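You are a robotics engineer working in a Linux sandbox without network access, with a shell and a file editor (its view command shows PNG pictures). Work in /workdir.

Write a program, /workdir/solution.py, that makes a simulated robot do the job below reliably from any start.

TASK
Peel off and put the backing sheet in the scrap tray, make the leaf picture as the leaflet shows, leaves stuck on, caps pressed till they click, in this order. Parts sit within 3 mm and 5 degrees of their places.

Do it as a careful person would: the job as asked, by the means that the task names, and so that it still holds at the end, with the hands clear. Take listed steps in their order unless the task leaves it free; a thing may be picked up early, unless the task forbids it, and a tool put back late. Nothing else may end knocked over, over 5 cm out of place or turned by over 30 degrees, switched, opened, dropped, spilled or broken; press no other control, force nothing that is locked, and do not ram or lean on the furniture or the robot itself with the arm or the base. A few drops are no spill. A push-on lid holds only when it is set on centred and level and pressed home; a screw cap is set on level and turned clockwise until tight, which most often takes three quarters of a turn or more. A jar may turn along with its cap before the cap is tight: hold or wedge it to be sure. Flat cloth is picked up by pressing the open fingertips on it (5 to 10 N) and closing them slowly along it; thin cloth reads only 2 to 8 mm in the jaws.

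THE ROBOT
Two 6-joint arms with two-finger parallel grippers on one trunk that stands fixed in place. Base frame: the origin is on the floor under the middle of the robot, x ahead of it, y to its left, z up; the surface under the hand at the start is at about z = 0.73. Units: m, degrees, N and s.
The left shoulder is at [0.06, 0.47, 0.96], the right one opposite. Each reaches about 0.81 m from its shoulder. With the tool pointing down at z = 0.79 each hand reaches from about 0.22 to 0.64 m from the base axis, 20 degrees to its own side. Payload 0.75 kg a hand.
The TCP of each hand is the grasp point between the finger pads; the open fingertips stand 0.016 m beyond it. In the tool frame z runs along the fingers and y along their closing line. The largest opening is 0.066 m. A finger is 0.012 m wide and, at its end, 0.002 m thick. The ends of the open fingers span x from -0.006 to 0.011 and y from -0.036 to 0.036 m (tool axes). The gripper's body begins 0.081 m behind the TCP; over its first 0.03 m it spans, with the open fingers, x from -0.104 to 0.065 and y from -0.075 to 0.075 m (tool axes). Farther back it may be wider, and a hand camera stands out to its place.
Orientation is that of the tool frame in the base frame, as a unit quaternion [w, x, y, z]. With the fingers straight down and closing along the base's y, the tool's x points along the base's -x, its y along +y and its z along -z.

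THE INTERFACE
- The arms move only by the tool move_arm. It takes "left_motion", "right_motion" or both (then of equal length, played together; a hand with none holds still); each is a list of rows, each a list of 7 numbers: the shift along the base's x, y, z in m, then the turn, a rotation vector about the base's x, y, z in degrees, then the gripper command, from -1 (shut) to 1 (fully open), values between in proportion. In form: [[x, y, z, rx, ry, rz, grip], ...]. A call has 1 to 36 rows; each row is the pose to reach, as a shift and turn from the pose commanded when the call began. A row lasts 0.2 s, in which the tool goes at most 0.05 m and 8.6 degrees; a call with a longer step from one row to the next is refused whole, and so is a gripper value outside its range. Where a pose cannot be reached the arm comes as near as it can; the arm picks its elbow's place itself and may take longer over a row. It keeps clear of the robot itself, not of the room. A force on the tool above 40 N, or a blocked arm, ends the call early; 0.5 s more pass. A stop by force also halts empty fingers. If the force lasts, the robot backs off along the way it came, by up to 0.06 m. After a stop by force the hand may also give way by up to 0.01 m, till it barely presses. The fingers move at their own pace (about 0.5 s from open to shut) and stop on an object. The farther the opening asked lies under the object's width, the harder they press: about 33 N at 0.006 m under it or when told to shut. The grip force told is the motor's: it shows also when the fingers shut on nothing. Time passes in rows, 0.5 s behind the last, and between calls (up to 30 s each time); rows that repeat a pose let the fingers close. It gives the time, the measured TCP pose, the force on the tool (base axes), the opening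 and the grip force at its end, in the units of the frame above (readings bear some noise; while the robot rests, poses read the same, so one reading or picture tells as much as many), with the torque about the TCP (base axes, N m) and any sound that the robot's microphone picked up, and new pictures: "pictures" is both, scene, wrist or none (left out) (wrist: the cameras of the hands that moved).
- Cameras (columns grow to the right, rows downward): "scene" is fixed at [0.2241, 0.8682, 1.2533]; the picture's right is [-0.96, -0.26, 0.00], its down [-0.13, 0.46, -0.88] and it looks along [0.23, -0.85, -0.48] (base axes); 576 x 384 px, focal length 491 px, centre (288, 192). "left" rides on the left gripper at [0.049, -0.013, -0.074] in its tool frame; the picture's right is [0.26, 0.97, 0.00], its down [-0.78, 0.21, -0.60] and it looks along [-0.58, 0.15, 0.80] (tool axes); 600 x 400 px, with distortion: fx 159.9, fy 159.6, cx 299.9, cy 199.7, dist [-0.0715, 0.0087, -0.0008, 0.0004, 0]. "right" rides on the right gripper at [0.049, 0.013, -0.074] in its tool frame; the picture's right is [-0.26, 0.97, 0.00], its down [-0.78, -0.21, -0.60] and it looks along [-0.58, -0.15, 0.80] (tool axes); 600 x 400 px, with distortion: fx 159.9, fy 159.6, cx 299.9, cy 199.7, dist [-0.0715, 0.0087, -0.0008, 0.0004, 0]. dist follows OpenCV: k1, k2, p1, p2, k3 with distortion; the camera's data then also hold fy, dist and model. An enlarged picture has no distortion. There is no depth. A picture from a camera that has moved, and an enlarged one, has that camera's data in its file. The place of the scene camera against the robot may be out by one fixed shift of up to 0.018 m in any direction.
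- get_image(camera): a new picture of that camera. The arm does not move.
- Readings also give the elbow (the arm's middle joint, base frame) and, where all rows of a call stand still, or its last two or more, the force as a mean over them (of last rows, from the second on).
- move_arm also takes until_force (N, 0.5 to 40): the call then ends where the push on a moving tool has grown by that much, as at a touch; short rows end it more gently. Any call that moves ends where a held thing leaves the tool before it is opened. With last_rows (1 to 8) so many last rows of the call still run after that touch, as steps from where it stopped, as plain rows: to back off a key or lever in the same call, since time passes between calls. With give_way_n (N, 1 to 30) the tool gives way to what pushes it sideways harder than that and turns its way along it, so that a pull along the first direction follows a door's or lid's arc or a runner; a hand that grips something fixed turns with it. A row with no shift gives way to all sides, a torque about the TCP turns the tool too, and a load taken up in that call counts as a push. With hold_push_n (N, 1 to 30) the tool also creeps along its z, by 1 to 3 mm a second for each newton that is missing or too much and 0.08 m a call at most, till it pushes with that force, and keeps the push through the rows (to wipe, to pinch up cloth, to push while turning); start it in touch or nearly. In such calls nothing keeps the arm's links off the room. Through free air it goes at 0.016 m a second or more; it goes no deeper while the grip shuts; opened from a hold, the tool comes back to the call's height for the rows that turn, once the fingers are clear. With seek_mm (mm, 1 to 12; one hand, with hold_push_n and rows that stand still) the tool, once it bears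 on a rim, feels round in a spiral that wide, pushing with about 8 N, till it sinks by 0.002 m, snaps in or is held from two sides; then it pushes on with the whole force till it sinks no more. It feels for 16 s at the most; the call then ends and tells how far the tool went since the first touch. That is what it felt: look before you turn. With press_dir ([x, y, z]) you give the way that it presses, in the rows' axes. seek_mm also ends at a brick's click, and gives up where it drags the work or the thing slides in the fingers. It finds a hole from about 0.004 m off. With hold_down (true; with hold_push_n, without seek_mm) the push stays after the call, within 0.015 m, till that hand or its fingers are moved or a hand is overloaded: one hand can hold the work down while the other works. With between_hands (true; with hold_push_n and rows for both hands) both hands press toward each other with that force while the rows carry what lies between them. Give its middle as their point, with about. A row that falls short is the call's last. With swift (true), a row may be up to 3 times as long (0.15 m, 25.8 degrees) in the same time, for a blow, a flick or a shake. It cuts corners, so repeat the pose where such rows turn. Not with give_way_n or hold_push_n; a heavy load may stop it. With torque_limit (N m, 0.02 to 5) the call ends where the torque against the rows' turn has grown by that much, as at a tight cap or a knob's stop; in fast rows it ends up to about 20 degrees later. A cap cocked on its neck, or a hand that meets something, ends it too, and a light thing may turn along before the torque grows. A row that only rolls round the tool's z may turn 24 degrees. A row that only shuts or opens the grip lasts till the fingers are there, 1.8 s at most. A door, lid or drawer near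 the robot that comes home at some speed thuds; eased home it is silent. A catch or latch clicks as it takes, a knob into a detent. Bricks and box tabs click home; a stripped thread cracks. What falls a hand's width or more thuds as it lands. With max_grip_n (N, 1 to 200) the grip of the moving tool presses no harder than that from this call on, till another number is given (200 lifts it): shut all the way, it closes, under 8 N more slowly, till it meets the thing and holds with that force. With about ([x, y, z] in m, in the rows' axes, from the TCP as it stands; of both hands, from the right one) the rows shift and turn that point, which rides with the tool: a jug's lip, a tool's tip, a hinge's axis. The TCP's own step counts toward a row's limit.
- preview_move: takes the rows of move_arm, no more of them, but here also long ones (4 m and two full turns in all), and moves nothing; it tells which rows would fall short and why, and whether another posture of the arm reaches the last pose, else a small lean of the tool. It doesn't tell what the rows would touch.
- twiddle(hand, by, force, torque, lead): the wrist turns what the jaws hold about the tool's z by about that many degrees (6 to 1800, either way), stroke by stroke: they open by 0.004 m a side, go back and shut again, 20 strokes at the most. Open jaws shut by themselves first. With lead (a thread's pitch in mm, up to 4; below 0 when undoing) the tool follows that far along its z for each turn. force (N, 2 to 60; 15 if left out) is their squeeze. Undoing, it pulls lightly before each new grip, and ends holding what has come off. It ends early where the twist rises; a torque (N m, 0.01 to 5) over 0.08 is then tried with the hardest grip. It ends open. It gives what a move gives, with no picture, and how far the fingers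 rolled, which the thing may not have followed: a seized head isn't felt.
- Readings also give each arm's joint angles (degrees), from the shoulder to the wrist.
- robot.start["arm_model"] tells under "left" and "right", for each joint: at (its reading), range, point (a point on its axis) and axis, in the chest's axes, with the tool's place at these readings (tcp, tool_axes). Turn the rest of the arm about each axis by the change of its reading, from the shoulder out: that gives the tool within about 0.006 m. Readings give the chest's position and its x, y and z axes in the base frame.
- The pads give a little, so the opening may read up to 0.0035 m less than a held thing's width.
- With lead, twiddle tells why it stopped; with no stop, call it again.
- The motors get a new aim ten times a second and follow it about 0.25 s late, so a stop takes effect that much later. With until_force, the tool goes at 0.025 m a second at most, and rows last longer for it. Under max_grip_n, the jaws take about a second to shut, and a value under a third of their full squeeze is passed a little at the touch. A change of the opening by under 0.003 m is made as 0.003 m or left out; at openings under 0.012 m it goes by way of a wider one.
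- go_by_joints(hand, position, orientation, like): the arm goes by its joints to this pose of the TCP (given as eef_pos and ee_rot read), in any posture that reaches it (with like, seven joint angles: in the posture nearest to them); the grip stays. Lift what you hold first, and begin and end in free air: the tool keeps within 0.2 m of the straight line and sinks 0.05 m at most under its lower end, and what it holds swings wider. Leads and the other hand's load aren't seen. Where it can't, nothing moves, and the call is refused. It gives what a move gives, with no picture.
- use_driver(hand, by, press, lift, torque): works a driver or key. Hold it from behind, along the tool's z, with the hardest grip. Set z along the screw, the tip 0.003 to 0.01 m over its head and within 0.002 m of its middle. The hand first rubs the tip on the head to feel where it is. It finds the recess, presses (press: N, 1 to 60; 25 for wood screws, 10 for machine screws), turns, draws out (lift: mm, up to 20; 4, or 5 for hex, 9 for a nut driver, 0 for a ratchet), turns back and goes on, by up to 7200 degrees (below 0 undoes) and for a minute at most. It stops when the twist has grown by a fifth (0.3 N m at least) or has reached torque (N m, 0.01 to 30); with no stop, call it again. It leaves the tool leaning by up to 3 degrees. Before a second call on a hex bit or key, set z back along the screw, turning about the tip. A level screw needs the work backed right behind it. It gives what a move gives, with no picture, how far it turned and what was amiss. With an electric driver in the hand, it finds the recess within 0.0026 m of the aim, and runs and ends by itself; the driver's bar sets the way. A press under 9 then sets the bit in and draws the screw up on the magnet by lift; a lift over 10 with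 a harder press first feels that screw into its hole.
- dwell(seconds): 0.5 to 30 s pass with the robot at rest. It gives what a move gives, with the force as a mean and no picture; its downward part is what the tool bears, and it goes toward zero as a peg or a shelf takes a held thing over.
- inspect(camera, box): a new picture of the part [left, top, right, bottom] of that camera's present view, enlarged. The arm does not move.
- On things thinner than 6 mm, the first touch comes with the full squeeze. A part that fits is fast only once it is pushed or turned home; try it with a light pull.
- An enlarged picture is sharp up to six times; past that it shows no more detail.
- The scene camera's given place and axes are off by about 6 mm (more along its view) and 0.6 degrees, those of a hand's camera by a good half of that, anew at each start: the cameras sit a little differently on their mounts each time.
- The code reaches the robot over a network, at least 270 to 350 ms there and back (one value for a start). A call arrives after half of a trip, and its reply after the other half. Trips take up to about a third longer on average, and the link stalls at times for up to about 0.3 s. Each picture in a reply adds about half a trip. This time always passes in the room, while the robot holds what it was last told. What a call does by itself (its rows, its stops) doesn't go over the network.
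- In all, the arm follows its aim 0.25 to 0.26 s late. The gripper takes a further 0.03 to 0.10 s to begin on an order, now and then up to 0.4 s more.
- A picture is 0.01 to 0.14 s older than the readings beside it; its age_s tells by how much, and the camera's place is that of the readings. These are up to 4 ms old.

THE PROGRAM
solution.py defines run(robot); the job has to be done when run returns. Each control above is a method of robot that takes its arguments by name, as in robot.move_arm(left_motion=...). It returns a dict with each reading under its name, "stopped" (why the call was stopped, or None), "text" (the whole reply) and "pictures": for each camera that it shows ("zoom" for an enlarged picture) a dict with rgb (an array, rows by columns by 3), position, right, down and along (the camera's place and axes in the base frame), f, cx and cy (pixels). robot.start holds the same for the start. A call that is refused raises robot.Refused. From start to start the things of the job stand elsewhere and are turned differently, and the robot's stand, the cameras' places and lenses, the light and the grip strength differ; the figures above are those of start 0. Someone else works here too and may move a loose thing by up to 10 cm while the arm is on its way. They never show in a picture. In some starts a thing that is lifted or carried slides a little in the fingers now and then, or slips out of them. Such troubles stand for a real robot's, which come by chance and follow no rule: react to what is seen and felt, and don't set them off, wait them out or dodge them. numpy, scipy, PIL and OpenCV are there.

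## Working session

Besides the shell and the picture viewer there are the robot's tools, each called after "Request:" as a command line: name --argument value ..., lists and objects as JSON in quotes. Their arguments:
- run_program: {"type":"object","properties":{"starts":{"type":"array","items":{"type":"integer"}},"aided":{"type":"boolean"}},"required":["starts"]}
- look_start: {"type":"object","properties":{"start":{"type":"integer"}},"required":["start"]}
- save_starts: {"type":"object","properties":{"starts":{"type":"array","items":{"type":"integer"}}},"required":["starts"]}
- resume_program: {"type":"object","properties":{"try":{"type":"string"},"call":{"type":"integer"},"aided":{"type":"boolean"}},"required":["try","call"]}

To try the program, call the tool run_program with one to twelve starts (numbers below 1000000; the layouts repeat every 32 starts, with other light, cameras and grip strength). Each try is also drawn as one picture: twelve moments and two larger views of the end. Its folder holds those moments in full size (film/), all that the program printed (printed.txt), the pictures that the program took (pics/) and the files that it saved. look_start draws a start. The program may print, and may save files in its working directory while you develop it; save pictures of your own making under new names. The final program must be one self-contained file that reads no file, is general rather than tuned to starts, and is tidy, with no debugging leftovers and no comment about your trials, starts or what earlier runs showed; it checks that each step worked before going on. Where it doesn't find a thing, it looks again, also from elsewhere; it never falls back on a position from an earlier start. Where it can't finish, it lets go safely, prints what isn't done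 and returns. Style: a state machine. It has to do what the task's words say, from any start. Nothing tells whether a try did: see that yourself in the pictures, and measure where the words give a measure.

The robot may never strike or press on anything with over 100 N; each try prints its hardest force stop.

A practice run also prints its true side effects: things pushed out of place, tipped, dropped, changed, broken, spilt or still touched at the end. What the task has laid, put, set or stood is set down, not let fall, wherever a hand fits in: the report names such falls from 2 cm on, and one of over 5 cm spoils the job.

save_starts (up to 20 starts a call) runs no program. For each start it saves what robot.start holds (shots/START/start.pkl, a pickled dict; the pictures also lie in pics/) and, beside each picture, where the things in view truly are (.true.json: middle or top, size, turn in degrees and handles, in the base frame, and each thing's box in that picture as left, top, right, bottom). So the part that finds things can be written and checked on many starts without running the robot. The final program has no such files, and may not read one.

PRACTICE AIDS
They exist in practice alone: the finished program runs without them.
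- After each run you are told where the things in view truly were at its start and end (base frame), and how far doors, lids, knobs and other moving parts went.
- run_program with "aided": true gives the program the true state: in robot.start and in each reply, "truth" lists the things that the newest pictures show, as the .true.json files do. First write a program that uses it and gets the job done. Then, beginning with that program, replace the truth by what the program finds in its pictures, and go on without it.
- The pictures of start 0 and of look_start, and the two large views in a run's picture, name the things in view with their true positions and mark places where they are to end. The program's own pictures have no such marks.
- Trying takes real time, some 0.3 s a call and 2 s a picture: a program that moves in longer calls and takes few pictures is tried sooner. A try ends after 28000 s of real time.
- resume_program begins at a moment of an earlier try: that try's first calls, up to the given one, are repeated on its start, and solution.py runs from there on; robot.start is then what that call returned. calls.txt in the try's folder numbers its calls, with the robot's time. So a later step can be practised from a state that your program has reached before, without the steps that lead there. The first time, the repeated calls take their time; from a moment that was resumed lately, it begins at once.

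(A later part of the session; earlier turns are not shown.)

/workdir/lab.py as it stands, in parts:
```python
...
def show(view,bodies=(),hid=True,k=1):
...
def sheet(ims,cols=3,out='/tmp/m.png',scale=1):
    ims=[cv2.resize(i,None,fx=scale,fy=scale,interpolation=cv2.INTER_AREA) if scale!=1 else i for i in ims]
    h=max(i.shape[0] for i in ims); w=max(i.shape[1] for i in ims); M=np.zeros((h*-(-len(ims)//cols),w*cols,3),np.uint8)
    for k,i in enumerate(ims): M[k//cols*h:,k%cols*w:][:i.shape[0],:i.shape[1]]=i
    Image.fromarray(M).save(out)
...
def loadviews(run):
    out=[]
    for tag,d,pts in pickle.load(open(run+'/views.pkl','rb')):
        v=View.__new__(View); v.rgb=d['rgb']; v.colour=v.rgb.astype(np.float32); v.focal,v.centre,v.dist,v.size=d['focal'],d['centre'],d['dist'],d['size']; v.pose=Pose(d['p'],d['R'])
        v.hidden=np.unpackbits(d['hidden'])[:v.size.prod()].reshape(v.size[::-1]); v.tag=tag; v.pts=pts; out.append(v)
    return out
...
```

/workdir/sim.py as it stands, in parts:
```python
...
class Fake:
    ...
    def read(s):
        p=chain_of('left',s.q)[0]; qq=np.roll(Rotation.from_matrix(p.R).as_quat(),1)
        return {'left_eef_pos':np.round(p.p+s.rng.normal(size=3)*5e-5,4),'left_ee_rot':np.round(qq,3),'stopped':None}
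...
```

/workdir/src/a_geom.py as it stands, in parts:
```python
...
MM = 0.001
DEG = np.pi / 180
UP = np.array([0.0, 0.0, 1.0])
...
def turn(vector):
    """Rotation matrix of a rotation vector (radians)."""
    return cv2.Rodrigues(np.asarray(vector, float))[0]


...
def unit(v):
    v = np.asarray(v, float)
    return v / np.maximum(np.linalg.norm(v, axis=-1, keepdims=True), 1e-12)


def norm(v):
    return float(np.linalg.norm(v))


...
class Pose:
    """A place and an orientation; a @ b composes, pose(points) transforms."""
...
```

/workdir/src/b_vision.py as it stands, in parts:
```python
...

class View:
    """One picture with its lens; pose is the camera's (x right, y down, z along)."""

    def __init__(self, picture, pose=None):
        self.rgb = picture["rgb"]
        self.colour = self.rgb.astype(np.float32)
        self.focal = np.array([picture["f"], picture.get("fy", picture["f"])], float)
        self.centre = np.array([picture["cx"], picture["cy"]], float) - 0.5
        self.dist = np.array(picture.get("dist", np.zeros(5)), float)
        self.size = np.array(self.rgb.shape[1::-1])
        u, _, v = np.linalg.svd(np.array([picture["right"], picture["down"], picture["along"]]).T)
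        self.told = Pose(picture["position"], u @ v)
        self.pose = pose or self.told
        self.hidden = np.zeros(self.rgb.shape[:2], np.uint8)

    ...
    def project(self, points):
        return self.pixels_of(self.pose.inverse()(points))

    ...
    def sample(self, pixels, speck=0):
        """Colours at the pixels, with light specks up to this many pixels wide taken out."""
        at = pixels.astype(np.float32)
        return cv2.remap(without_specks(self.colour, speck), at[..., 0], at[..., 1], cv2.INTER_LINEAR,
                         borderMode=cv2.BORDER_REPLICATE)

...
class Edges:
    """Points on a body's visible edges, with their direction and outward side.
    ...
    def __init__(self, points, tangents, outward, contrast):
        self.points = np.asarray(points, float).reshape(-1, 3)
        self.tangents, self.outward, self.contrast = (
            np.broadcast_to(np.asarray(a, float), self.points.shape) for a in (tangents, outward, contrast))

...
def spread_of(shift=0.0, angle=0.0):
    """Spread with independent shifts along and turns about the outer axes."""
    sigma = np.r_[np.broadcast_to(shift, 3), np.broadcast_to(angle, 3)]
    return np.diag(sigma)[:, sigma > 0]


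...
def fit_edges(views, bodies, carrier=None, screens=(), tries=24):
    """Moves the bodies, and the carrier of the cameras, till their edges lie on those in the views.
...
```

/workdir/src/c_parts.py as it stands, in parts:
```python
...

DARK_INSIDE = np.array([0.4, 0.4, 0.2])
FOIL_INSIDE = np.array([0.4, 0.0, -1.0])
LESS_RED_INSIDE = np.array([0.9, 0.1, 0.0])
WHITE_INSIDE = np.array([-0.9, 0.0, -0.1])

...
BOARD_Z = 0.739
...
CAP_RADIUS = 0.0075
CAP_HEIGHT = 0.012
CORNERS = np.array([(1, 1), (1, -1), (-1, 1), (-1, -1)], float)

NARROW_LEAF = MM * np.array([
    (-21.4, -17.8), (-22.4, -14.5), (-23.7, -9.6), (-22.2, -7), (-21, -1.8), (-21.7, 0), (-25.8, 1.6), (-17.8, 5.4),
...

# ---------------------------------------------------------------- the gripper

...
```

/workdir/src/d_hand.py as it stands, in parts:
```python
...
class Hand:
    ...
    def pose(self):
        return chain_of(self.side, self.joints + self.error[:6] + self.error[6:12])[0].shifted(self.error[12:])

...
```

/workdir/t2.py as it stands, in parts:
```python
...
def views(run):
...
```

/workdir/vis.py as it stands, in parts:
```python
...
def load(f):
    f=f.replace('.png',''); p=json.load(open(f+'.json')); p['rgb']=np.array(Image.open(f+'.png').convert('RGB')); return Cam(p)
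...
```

Request:
run_program --starts '[4,12,28,23]' --aided true

```text
start 4: the program ran to its end; ended at 80 s after 35 calls; force stops 0; side effects: none; picture: runs/029_start4/film.png
truly, at the start (base frame, m): backing sheet middle [0.51, 0.072, 0.761], turned -90.0 degrees; scrap tray top [0.51, -0.173, 0.743], turned -90.0 degrees; inked leaf middle [0.34, 0.117, 0.75], turned -102.0 degrees; inked leaf middle [0.34, 0.207, 0.75], turned -75.0 degrees; inked leaf middle [0.34, -0.063, 0.75], turned -82.0 degrees; inked leaf middle [0.34, 0.027, 0.75], turned -110.0 degrees; window frame middle [0.51, 0.322, 0.743], turned -88.0 degrees; corner cap middle [0.368, 0.451, 0.736], turned 170.0 degrees; corner cap middle [0.261, 0.036, 0.736], turned -138.0 degrees; corner cap middle [0.29, -0.169, 0.745], turned -153.0 degrees; corner cap middle [0.263, -0.034, 0.737], turned 96.0 degrees; picture work board middle [0.45, 0.072, 0.738], turned -90.0 degrees; scrap tray middle [0.51, -0.173, 0.749], turned -90.0 degrees; foil panel middle [0.51, 0.072, 0.751], turned -90.0 degrees
truly, at the end (base frame, m): backing sheet middle [0.51, 0.072, 0.761], turned -90.0 degrees; scrap tray top [0.51, -0.173, 0.743], turned -90.0 degrees; inked leaf middle [0.34, 0.117, 0.75], turned -102.0 degrees; inked leaf middle [0.34, 0.207, 0.75], turned -75.0 degrees; inked leaf middle [0.34, -0.063, 0.75], turned -82.0 degrees; inked leaf middle [0.34, 0.027, 0.75], turned -110.0 degrees; window frame middle [0.51, 0.322, 0.743], turned -88.0 degrees; corner cap middle [0.368, 0.451, 0.736], turned 170.0 degrees; corner cap middle [0.261, 0.036, 0.736], turned -138.0 degrees; corner cap middle [0.29, -0.169, 0.745], turned -153.0 degrees; corner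 cap middle [0.263, -0.034, 0.737], turned 96.0 degrees; leaf pane middle [0.446, 0.558, 0.739], turned 0.0 degrees; leaf pane middle [0.443, 0.642, 0.739], turned -94.0 degrees; leaf pane middle [0.551, 0.547, 0.739], turned 144.0 degrees; leaf pane middle [0.545, 0.624, 0.739], turned 38.0 degrees; leaf pane middle [0.671, 0.562, 0.74], turned 86.0 degrees

start 12: the program ran to its end; ended at 70 s after 35 calls; force stops 0; side effects: none; picture: runs/029_start12/film.png
truly, at the start (base frame, m): backing sheet middle [0.46, 0.072, 0.761], turned -90.0 degrees; scrap tray top [0.46, -0.173, 0.743], turned -90.0 degrees; inked leaf middle [0.29, 0.117, 0.75], turned -102.0 degrees; inked leaf middle [0.29, 0.207, 0.75], turned -75.0 degrees; inked leaf middle [0.29, -0.063, 0.75], turned -82.0 degrees; inked leaf middle [0.29, 0.027, 0.75], turned -110.0 degrees; window frame middle [0.46, 0.322, 0.743], turned -88.0 degrees; corner cap middle [0.21, 0.247, 0.736], turned 37.0 degrees; corner cap middle [0.294, 0.398, 0.745], turned -142.0 degrees; corner cap middle [0.216, -0.24, 0.739], turned -33.0 degrees; corner cap middle [0.27, -0.2, 0.745], turned 33.0 degrees; picture work board middle [0.4, 0.072, 0.738], turned -90.0 degrees; foil panel middle [0.46, 0.072, 0.751], turned -90.0 degrees; scrap tray middle [0.46, -0.173, 0.749], turned -90.0 degrees
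truly, at the end (base frame, m): backing sheet middle [0.46, 0.072, 0.761], turned -90.0 degrees; scrap tray top [0.46, -0.173, 0.743], turned -90.0 degrees; inked leaf middle [0.29, 0.117, 0.75], turned -102.0 degrees; inked leaf middle [0.29, 0.207, 0.75], turned -75.0 degrees; inked leaf middle [0.29, -0.063, 0.75], turned -82.0 degrees; inked leaf middle [0.29, 0.027, 0.75], turned -110.0 degrees; window frame middle [0.46, 0.322, 0.743], turned -88.0 degrees; corner cap middle [0.21, 0.247, 0.736], turned 37.0 degrees; corner cap middle [0.294, 0.398, 0.745], turned -142.0 degrees; corner cap middle [0.216, -0.24, 0.739], turned -33.0 degrees; corner cap middle [0.339, -0.227, 0.745], turned 25.0 degrees; leaf pane middle [0.396, 0.558, 0.739], turned 0.0 degrees; leaf pane middle [0.394, 0.642, 0.739], turned -94.0 degrees; leaf pane middle [0.502, 0.546, 0.739], turned 144.0 degrees; leaf pane middle [0.495, 0.624, 0.739], turned 38.0 degrees; picture work board middle [0.4, 0.072, 0.738], turned -90.0 degrees

start 28: the program ran to its end; ended at 70 s after 35 calls; force stops 0; side effects: none; picture: runs/029_start28/film.png
truly, at the start (base frame, m): backing sheet middle [0.46, -0.028, 0.761], turned -90.0 degrees; scrap tray top [0.46, -0.273, 0.743], turned -90.0 degrees; inked leaf middle [0.29, 0.017, 0.75], turned -102.0 degrees; inked leaf middle [0.29, 0.107, 0.75], turned -75.0 degrees; inked leaf middle [0.29, -0.163, 0.75], turned -82.0 degrees; inked leaf middle [0.29, -0.073, 0.75], turned -110.0 degrees; window frame middle [0.46, 0.222, 0.743], turned -88.0 degrees; corner cap middle [0.275, 0.188, 0.745], turned -144.0 degrees; corner cap middle [0.229, 0.309, 0.745], turned -47.0 degrees; corner cap middle [0.248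, -0.301, 0.745], turned -91.0 degrees; corner cap middle [0.206, -0.113, 0.736], turned -60.0 degrees; picture work board middle [0.4, -0.028, 0.738], turned -90.0 degrees; foil panel middle [0.46, -0.028, 0.751], turned -90.0 degrees; scrap tray middle [0.46, -0.273, 0.749], turned -90.0 degrees; leaf pane middle [0.396, 0.458, 0.739], turned 0.0 degrees
truly, at the end (base frame, m): backing sheet middle [0.46, -0.028, 0.761], turned -90.0 degrees; scrap tray top [0.46, -0.273, 0.743], turned -90.0 degrees; inked leaf middle [0.29, 0.017, 0.75], turned -102.0 degrees; inked leaf middle [0.29, 0.107, 0.75], turned -75.0 degrees; inked leaf middle [0.29, -0.163, 0.75], turned -82.0 degrees; inked leaf middle [0.29, -0.073, 0.75], turned -110.0 degrees; window frame middle [0.46, 0.222, 0.743], turned -88.0 degrees; corner cap middle [0.275, 0.188, 0.745], turned -144.0 degrees; corner cap middle [0.229, 0.309, 0.745], turned -47.0 degrees; corner cap middle [0.248, -0.301, 0.745], turned -91.0 degrees; corner cap middle [0.206, -0.113, 0.736], turned -60.0 degrees; leaf pane middle [0.396, 0.458, 0.739], turned 0.0 degrees; leaf pane middle [0.394, 0.542, 0.739], turned -94.0 degrees; leaf pane middle [0.502, 0.446, 0.739], turned 144.0 degrees; leaf pane middle [0.495, 0.524, 0.739], turned 38.0 degrees; scrap tray middle [0.46, -0.273, 0.749], turned -90.0 degrees

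start 23: the program ran to its end; ended at 76 s after 36 calls; force stops 0; side effects: none; picture: runs/029_start23/film.png
truly, at the start (base frame, m): backing sheet middle [0.51, 0.022, 0.761], turned -90.0 degrees; scrap tray top [0.491, -0.224, 0.743], turned -180.0 degrees; inked leaf middle [0.34, 0.067, 0.75], turned -102.0 degrees; inked leaf middle [0.34, 0.157, 0.75], turned -75.0 degrees; inked leaf middle [0.34, -0.113, 0.75], turned -82.0 degrees; inked leaf middle [0.34, -0.023, 0.75], turned -110.0 degrees; window frame middle [0.51, 0.272, 0.743], turned -88.0 degrees; corner cap middle [0.26, -0.018, 0.737], turned 85.0 degrees; corner cap middle [0.306, 0.393, 0.736], turned -175.0 degrees; corner cap middle [0.334, -0.348, 0.736], turned 83.0 degrees; corner cap middle [0.363, -0.286, 0.745], turned -91.0 degrees; foil panel middle [0.51, 0.022, 0.751], turned -90.0 degrees; picture work board middle [0.45, 0.022, 0.738], turned -90.0 degrees; leaf pane middle [0.446, 0.508, 0.739], turned 0.0 degrees; leaf pane middle [0.552, 0.496, 0.739], turned 144.0 degrees; scrap tray middle [0.491, -0.224, 0.749], turned -180.0 degrees
truly, at the end (base frame, m): backing sheet middle [0.51, 0.022, 0.761], turned -90.0 degrees; inked leaf middle [0.34, 0.067, 0.75], turned -102.0 degrees; inked leaf middle [0.34, 0.157, 0.75], turned -75.0 degrees; inked leaf middle [0.34, -0.113, 0.75], turned -82.0 degrees; inked leaf middle [0.34, -0.023, 0.75], turned -110.0 degrees; window frame middle [0.51, 0.272, 0.743], turned -88.0 degrees; corner cap middle [0.26, -0.018, 0.737], turned 85.0 degrees; corner cap middle [0.306, 0.393, 0.736], turned -175.0 degrees; corner cap middle [0.334, -0.348, 0.736], turned 83.0 degrees; corner cap middle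 [0.363, -0.286, 0.745], turned -91.0 degrees; leaf pane middle [0.446, 0.508, 0.739], turned 0.0 degrees; leaf pane middle [0.444, 0.592, 0.739], turned -94.0 degrees; leaf pane middle [0.552, 0.496, 0.739], turned 144.0 degrees; leaf pane middle [0.545, 0.574, 0.739], turned 38.0 degrees; leaf pane middle [0.671, 0.512, 0.74], turned 86.0 degrees; scrap tray middle [0.491, -0.224, 0.749], turned -180.0 degrees
```

```bash
cd /workdir && python - <<'E'
from lab import *
ims=[]
for s in (4,12,28,23):
    run=f'runs/029_start{s}'; V=loadviews(run); raw=pickle.load(open(run+'/views.pkl','rb'))
    for v,(tag,d,_) in zip(V,raw):
        if 'cap' in d:
            im=cv2.resize(v.rgb[:, 100:500],(240,240),interpolation=cv2.INTER_AREA); cv2.putText(im,f"{s}:{tag} t{d['cap']['tilt']}",(3,14),0,.5,(0,0,255),1); ims.append(im)
sheet(ims,8)
E
grep -h strain runs/029*/out.txt | tr '\n' ' '; grep -h calib runs/029*/out.txt | tr '\n' ' '
```

```text
strain 0 strain 0 strain 0 strain 0 strain 0 strain 0 strain 0.043669160416624206 strain 0.11467360388127645 strain 0 strain 0 strain 0 strain 0 strain 0 strain 0 strain 0 strain 0 strain 0.01659633013424468 strain 0.030734827467116473 strain 0 strain 0 strain 0 strain 0 strain 0.11203318241524698 strain 0.14970024442704016 strain 0 strain 0 strain 0 strain 0 strain 0 strain 0 strain 0 strain 0 calib True calib True calib True calib True calib True calib True calib True calib True 
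```

View /tmp/m.png

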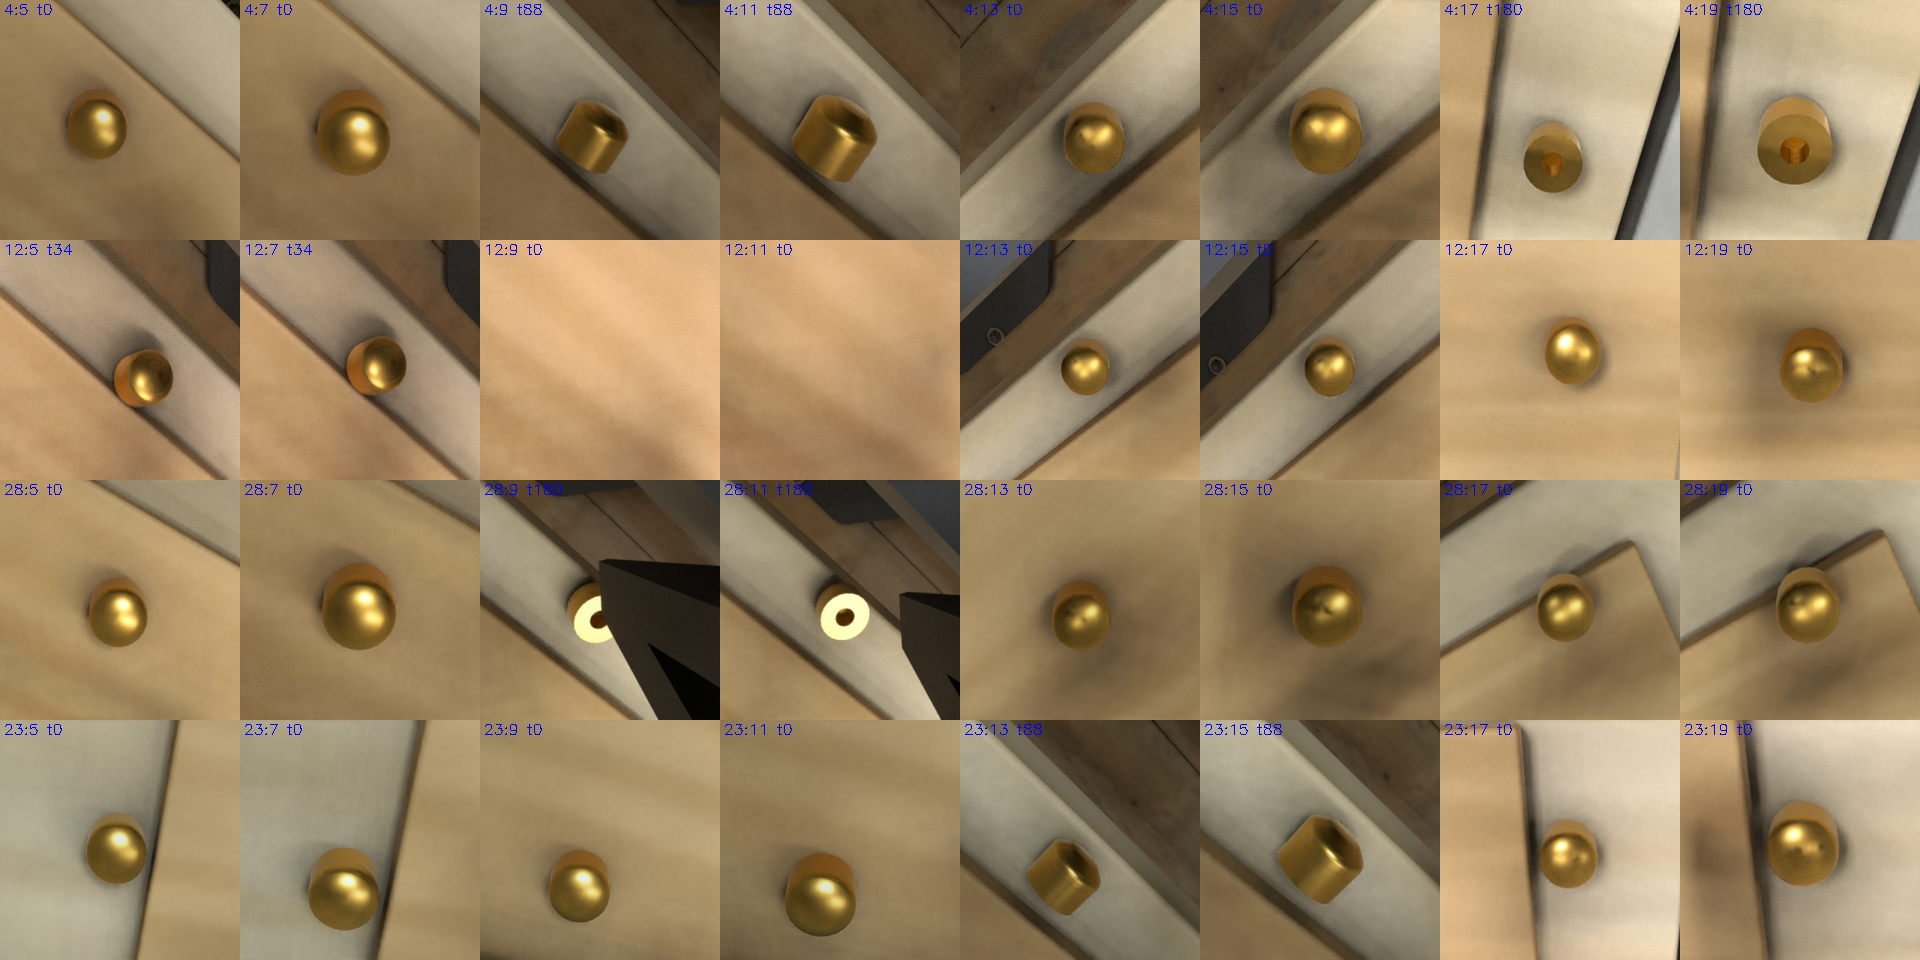

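```bash
cd /workdir && python - <<'E'
from lab import *
ims=[]
for s,k in ((4,11),(23,15),(12,7),(28,15),(4,19),(23,11)):
    V=loadviews(f'runs/029_start{s}'); v=V[k]; raw=pickle.load(open(f'runs/029_start{s}/views.pkl','rb')); t=raw[k][1]['cap']
    c=np.array(t['centre']); print(t, v.pose.p-c, v.focal)
    # virtual camera looking at cap, 0.06 mm per px
    d=unit(c-v.pose.p); a=unit(np.cross(d,[1,0,0])); b=np.cross(d,a)
    g=(np.arange(400)-199.5)*0.0001; P=c+g[None,:,None]*a+g[:,None,None]*b
    im=v.sample(v.project(P)).astype(np.float32)
    ims.append(im.astype(np.uint8)); r=np.clip(255*(im[...,2]+5)/(im[...,0]+5),0,255).astype(np.uint8); ims.append(np.dstack([r]*3))
sheet(ims,4)
E
```

```text
{'name': 'corner cap', 'centre': [0.263, -0.034, 0.737], 'size': [0.015, 0.015, 0.012], 'yaw': 96.0, 'tilt': 88, 'foot_top_z': [0.727, 0.748]} [-0.03 -0.03  0.11] [929.3 929.3]
{'name': 'corner cap', 'centre': [0.26, -0.018, 0.737], 'size': [0.015, 0.015, 0.012], 'yaw': 85.0, 'tilt': 88, 'foot_top_z': [0.727, 0.748]} [-0.03 -0.03  0.11] [915. 915.]
{'name': 'corner cap', 'centre': [0.216, -0.24, 0.739], 'size': [0.015, 0.015, 0.012], 'yaw': -33.0, 'tilt': 34, 'foot_top_z': [0.728, 0.749]} [-0.04 -0.03  0.16] [916.4 916.4]
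{'name': 'corner cap', 'centre': [0.275, 0.188, 0.745], 'size': [0.015, 0.015, 0.012], 'yaw': -144.0, 'tilt': 0, 'foot_top_z': [0.739, 0.751]} [-0.04  0.03  0.11] [921.5 921.5]
{'name': 'corner cap', 'centre': [0.368, 0.451, 0.736], 'size': [0.015, 0.015, 0.012], 'yaw': 170.0, 'tilt': 180, 'foot_top_z': [0.73, 0.742]} [-0.04 -0.01  0.11] [917.6 917.6]
{'name': 'corner cap', 'centre': [0.363, -0.286, 0.745], 'size': [0.015, 0.015, 0.012], 'yaw': -91.0, 'tilt': 0, 'foot_top_z': [0.739, 0.751]} [-0.04 -0.01  0.11] [918.9 918.9]
```

View /tmp/m.png

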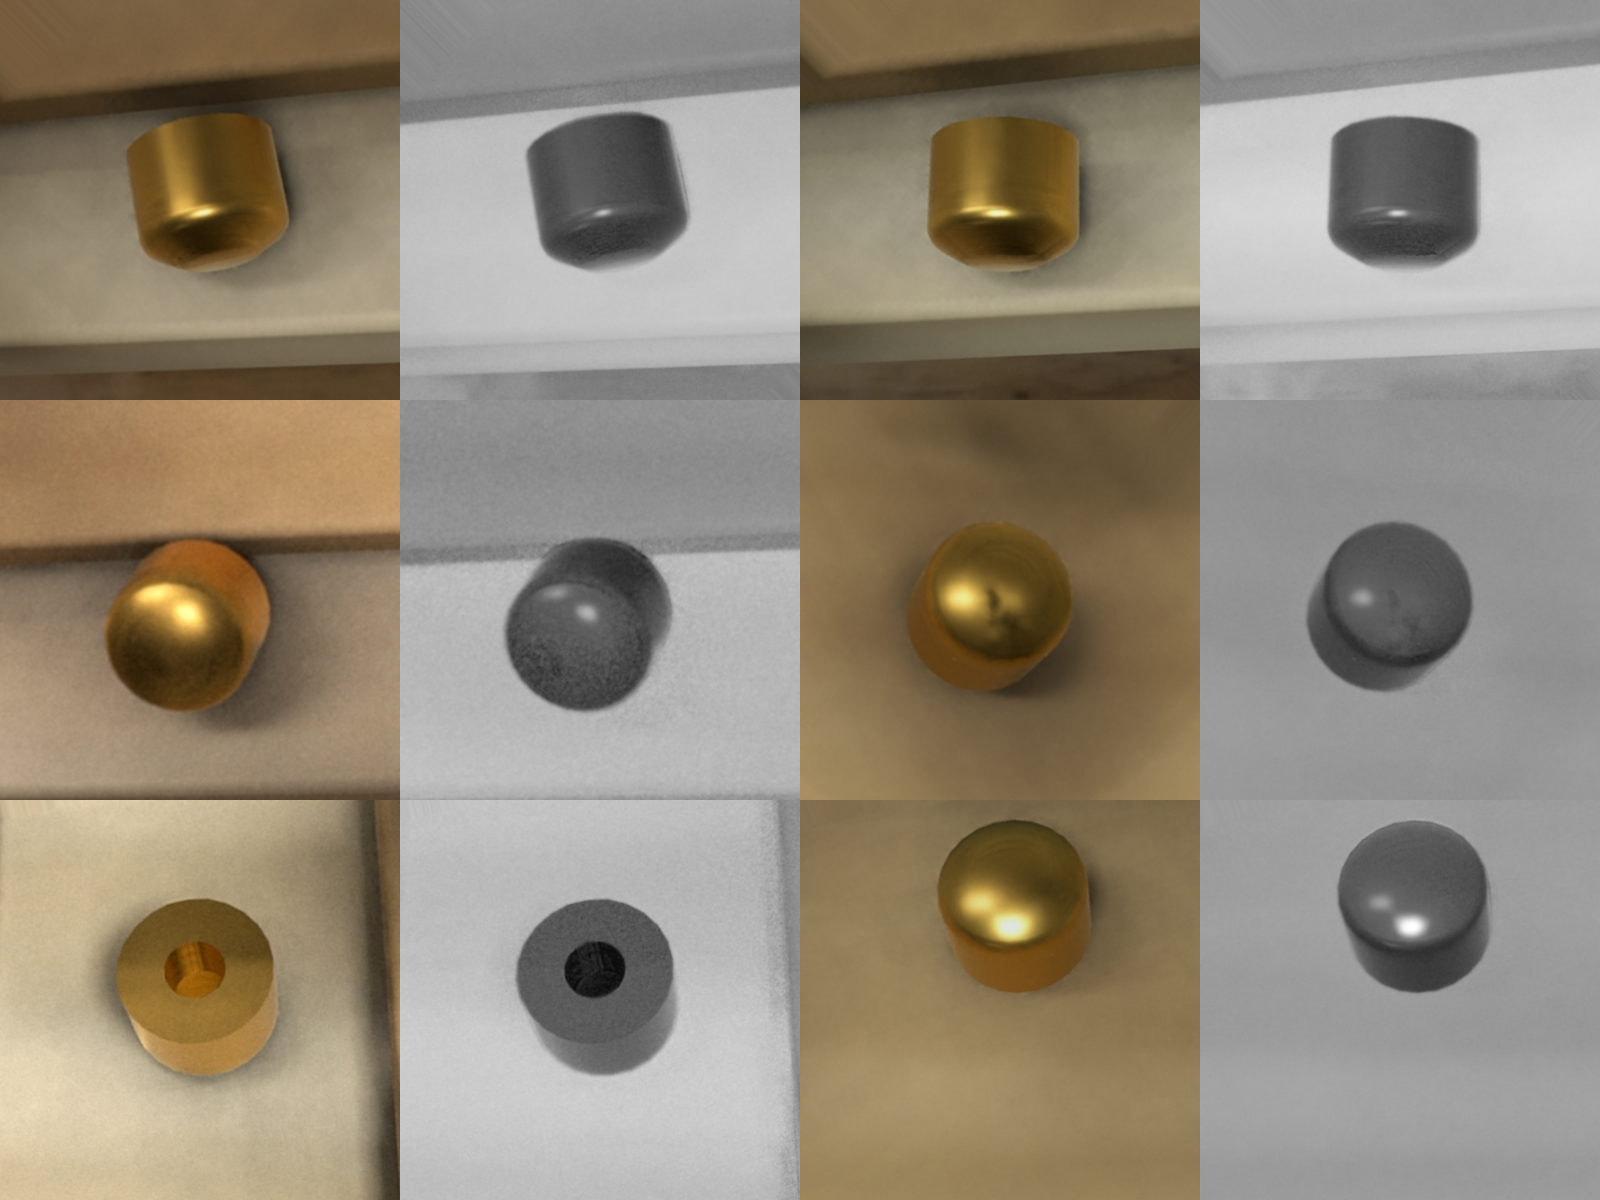

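```bash
cd /workdir && python - <<'E'
import re
s=open('src/b_vision.py').read()
s=s.replace('''    """One picture with its lens; pose is the camera's (x right, y down, z along)."""''','''    """One picture with its lens; pose is the camera's (x right, y down, z along).

    Colours have a fourth channel, blue against red, which shadows leave alone."""''')
s=s.replace('''        self.colour = self.rgb.astype(np.float32)
''','''        self.colour = with_blueness(self.rgb.astype(np.float32))
''')
s=s.replace('''class View:''','''def with_blueness(rgb):
    return np.dstack([rgb, np.minimum(150 * (rgb[..., 2] + 6) / (rgb[..., 0] + 6), 255)])


class View:''')
s=s.replace('''        self.tangents, self.outward, self.contrast = (
            np.broadcast_to(np.asarray(a, float), self.points.shape) for a in (tangents, outward, contrast))''','''        self.tangents, self.outward = (np.broadcast_to(a, self.points.shape) for a in (tangents, outward))
        self.contrast = np.broadcast_to(contrast, (len(self.points), 4))''')
open('src/b_vision.py','w').write(s)
s=open('src/c_parts.py').read()
s=s.replace('''DARK_INSIDE = np.array([0.4, 0.4, 0.2])
FOIL_INSIDE = np.array([0.4, 0.0, -1.0])
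LESS_RED_INSIDE = np.array([0.9, 0.1, 0.0])
WHITE_INSIDE = np.array([-0.9, 0.0, -0.1])''','''DARK_INSIDE = np.array([0.4, 0.4, 0.2, 0.0])
FOIL_INSIDE = np.array([0.4, 0.0, -1.0, 0.0])
LESS_RED_INSIDE = np.array([0.9, 0.1, 0.0, 0.0])
WHITE_INSIDE = np.array([-0.9, 0.0, -0.1, 0.0])
BRASS_INSIDE = np.array([0.0, 0.0, 0.0, 1.0])''')
s=s.replace('''CAP_HEIGHT = 0.012
''','''CAP_HEIGHT = 0.012
CAP_HOLE = 0.00295
CAP_PROFILE = MM * np.array([(7.5, -6.0), (7.5, 3.9), (4.4, 6.0)])
''')
s=s.replace('''# ---------------------------------------------------------------- the gripper''','''def ring_edges(radius, z, contrast, count=40):
    angles = np.arange(count) * 2 * np.pi / count
    outward = np.c_[np.cos(angles), np.sin(angles), np.zeros(count)]
    return Edges(radius * outward + UP * z, np.cross(UP, outward), outward, contrast)


def turned_outline(profile, eye, contrast, step):
    """The outline of a convex turned body, whose profile holds radii and heights, as seen from eye."""
    points = np.vstack([ring_edges(radius, z, 0, 48).points for radius, z in profile])
    sight = unit(-eye)
    across = unit(np.cross(sight, [0.8, 0.6, 0.0]))
    flat = (points - eye) @ np.c_[across, np.cross(sight, across)] / ((points - eye) @ sight)[:, None]
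    hull = points[cv2.convexHull(flat.astype(np.float32), returnPoints=False)[:, 0]]
    runs = np.roll(hull, -1, 0) - hull
    lengths = np.linalg.norm(np.cross(runs, sight), axis=1)
    marks, ends = np.arange(step / 2, lengths.sum(), step), np.cumsum(lengths)
    piece = np.searchsorted(ends, marks)
    points = hull[piece] + runs[piece] * (1 - (ends[piece] - marks) / lengths[piece])[:, None]
    return Edges(points, unit(runs[piece]), unit(np.cross(runs[piece], sight)), contrast)


class Cap(Part):
    """Its origin is its middle, and its z points to its closed end."""

    half, rest_z = 0.009, BOARD_Z + CAP_HEIGHT / 2

    def __init__(self):
        super().__init__("cap", None)

    def silhouette(self, eye):
        edges = turned_outline(CAP_PROFILE, eye, BRASS_INSIDE, 0.001)
        return edges + ring_edges(CAP_HOLE, -CAP_HEIGHT / 2, BRASS_INSIDE, 20) if unit(eye)[2] < -0.4 else edges

    def covers(self, points, eye):
        return np.linalg.norm(np.cross(unit(points - eye), self.pose.p - eye), axis=1) < 0.011


# ---------------------------------------------------------------- the gripper''')
open('src/c_parts.py','w').write(s)
s=open('lab.py').read()
s=s.replace("v.colour=v.rgb.astype(np.float32)","v.colour=with_blueness(v.rgb.astype(np.float32))")
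open('lab.py','w').write(s)
E
cat > t13.py <<'E'
from lab import *
ims=[]
for s in (4,12,28,23):
    run=f'runs/029_start{s}'; V=loadviews(run); raw=pickle.load(open(run+'/views.pkl','rb'))
    for v,(tag,d,_) in zip(V,raw):
        if 'cap' not in d: continue
        t=d['cap']; c=np.array(t['centre']); res=[]
        t0=time.time()
        for name,R in [('up',np.eye(3)),('down',turn([np.pi,0,0]))]+[('s%d'%a,turn(UP*a*DEG)@turn([0,np.pi/2,0])) for a in range(0,360,45)]+[('l%d'%a,turn(UP*a*DEG)@turn([0,.6,0])) for a in range(0,360,90)]:
            b=Cap(); b.pose=Pose(c,R); b.spread=spread_of((.003,.003,.003),(.02,.02,0)) if name in('up','down') else spread_of(.003,(.03,.03,.3)) if name[0]=='s' else spread_of(.003,(.2,.2,0))
            fit_edges([v],[b],tries=8); res.append((b.match,b.support,name,b))
        res.sort(key=lambda r:-r[0]); b=res[0][3]
        print(s,tag,t['tilt'],t['yaw'],' '.join('%s %.2f/%.0f'%(r[2],r[0],r[1]) for r in res[:5]),(b.pose.p-c)*1e3,b.pose.R[:,2],'%.1fs'%(time.time()-t0))
        im=show(v,[b]); u=v.project(c).astype(int); im=cv2.getRectSubPix(im,(220,220),tuple(map(float,u))); ims.append(im)
sheet(ims,8)
E
python t13.py; tail -5 runs/028_start11/calls.txt
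```

```text
4 5 0 -153.0 up 0.84/43 down 0.60/43 l180 0.56/29 l90 0.40/22 l0 0.38/20 [ 0.95 -0.83 -2.13] [-0. -0.  1.] 0.2s
4 7 0 -153.0 up 0.87/46 down 0.65/48 l180 0.43/22 l0 0.36/20 l90 0.34/18 [ 0.62 -1.17 -1.75] [-0. -0.  1.] 0.2s
4 9 88 96.0 s180 0.66/34 s0 0.51/26 l0 0.42/22 s270 0.36/19 l270 0.36/19 [ 0.53  0.01 -2.18] [-0.98 -0.19  0.02] 0.2s
4 11 88 96.0 s180 0.68/36 l0 0.56/30 s0 0.52/28 s270 0.43/22 s90 0.38/20 [ 0.39 -0.49 -1.34] [-0.98 -0.2   0.02] 0.2s
4 13 0 -138.0 up 0.79/42 down 0.57/41 l180 0.40/21 l90 0.39/21 l0 0.37/20 [ 1.07 -0.33 -3.19] [-0. -0.  1.] 0.2s
4 15 0 -138.0 up 0.83/44 down 0.61/45 l180 0.43/22 l0 0.35/19 l90 0.34/18 [ 0.8   0.01 -3.05] [-0. -0.  1.] 0.2s
4 17 180 170.0 down 0.80/57 up 0.80/41 l180 0.52/27 l0 0.38/21 s45 0.33/17 [ 1.6  -0.34 -1.39] [ 0.01  0.   -1.  ] 0.2s
4 19 180 170.0 down 0.84/61 up 0.79/42 l180 0.52/28 l90 0.34/18 l0 0.33/18 [ 1.06 -0.06 -0.62] [ 0.01 -0.   -1.  ] 0.2s
12 5 34 -33.0 l180 0.74/39 l270 0.71/38 l0 0.38/21 s225 0.35/18 s315 0.33/17 [-2.74  1.61 -0.93] [-0.53  0.07  0.85] 0.2s
12 7 34 -33.0 l180 0.75/40 l270 0.66/35 l0 0.38/20 s315 0.34/17 s225 0.32/16 [-2.35  1.59 -1.54] [-0.53  0.08  0.84] 0.1s
12 9 0 33.0 up 0.00/0 down 0.00/0 s0 0.00/0 s45 0.00/0 s90 0.00/0 [0. 0. 0.] [0. 0. 1.] 0.2s
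12 11 0 33.0 up 0.00/0 down 0.00/0 s0 0.00/0 s45 0.00/0 s90 0.00/0 [0. 0. 0.] [0. 0. 1.] 0.2s
12 13 0 37.0 up 0.85/44 down 0.59/43 l180 0.44/24 l270 0.40/22 l0 0.36/19 [ 0.02  1.53 -2.67] [-0.  0.  1.] 0.2s
12 15 0 37.0 up 0.81/41 l180 0.47/25 l90 0.40/21 l270 0.37/20 l0 0.37/20 [ 0.01  1.73 -2.77] [-0.  0.  1.] 0.2s
12 17 0 -142.0 up 0.86/44 l180 0.62/31 down 0.61/42 l270 0.44/23 l90 0.43/23 [ 0.67  1.79 -1.85] [-0. -0.  1.] 0.2s
12 19 0 -142.0 up 0.87/46 down 0.63/46 l180 0.58/30 l0 0.44/24 l270 0.34/18 [ 1.41  0.85 -2.3 ] [-0. -0.  1.] 0.2s
28 5 0 -91.0 up 0.85/44 down 0.61/44 l180 0.44/23 l0 0.37/20 s45 0.36/19 [-0.3  -0.85 -1.58] [0. 0. 1.] 0.2s
28 7 0 -91.0 up 0.87/46 down 0.64/47 l0 0.38/20 l90 0.33/18 s0 0.32/17 [-0.52 -0.51 -1.49] [-0.  0.  1.] 0.2s
28 9 180 -60.0 down 0.50/14 up 0.48/12 l270 0.46/11 l180 0.43/10 s0 0.37/9 [-0.53  0.33  0.18] [ 0. -0. -1.] 0.1s
28 11 180 -60.0 down 0.33/24 up 0.32/17 l270 0.32/16 s225 0.26/14 l180 0.23/13 [-0.01  1.04 -2.35] [ 0.    0.01 -1.  ] 0.2s
28 13 0 -144.0 up 0.85/45 down 0.63/46 l180 0.42/20 l0 0.38/20 l90 0.35/18 [ 0.06  0.43 -2.24] [-0.  0.  1.] 0.2s
28 15 0 -144.0 up 0.82/43 down 0.60/44 l180 0.57/28 l0 0.36/19 l270 0.32/18 [ 0.25  0.39 -2.39] [-0.  0.  1.] 0.2s
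28 17 0 -47.0 up 0.73/38 l180 0.65/31 down 0.52/37 l90 0.42/22 l0 0.37/20 [-0.3   0.82 -2.57] [0. 0. 1.] 0.2s
28 19 0 -47.0 up 0.68/36 down 0.48/35 l180 0.42/22 l0 0.36/20 s0 0.35/19 [-0.98  1.29 -1.45] [0.01 0.01 1.  ] 0.2s
23 5 0 83.0 s90 0.06/3 l90 0.05/3 s180 0.05/3 l270 0.05/3 s270 0.05/3 [-0.37 -0.38 -0.09] [0.02 1.   0.  ] 0.2s
23 7 0 83.0 s90 0.09/4 s270 0.09/4 down 0.08/6 l0 0.07/4 s0 0.07/4 [-1.32 -1.4  -0.53] [ 0.05  1.   -0.  ] 0.2s
23 9 0 -91.0 s90 0.08/4 s180 0.08/4 s270 0.07/3 l0 0.05/3 l270 0.05/3 [-1.29 -0.86 -0.36] [ 0.06  1.   -0.  ] 0.2s
23 11 0 -91.0 down 0.09/7 s90 0.08/4 s270 0.08/4 l180 0.07/4 l0 0.07/4 [ 1.37 -0.82  0.03] [-0.  0. -1.] 0.2s
23 13 88 85.0 s180 0.76/40 l0 0.56/30 s0 0.53/28 s270 0.43/22 s90 0.38/20 [ 0.4   0.15 -1.13] [-1.    0.01  0.02] 0.2s
23 15 88 85.0 s180 0.77/41 s0 0.55/29 l0 0.55/29 s270 0.42/22 s90 0.37/19 [ 0.16 -0.15 -0.75] [-1.    0.01  0.02] 0.2s
23 17 0 -175.0 up 0.80/42 l180 0.59/31 down 0.59/42 l0 0.35/19 s315 0.34/18 [-0.14 -0.58 -2.16] [-0.01 -0.    1.  ] 0.2s
23 19 0 -175.0 up 0.82/43 down 0.59/43 l180 0.54/28 l0 0.35/19 l270 0.32/17 [-0.52 -0.85 -1.49] [-0. -0.  1.] 0.2s
259 375.4 s move_arm
260 377.1 s move_arm
261 378.1 s move_arm
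262 378.8 s get_image
263 384.2 s move_arm
```

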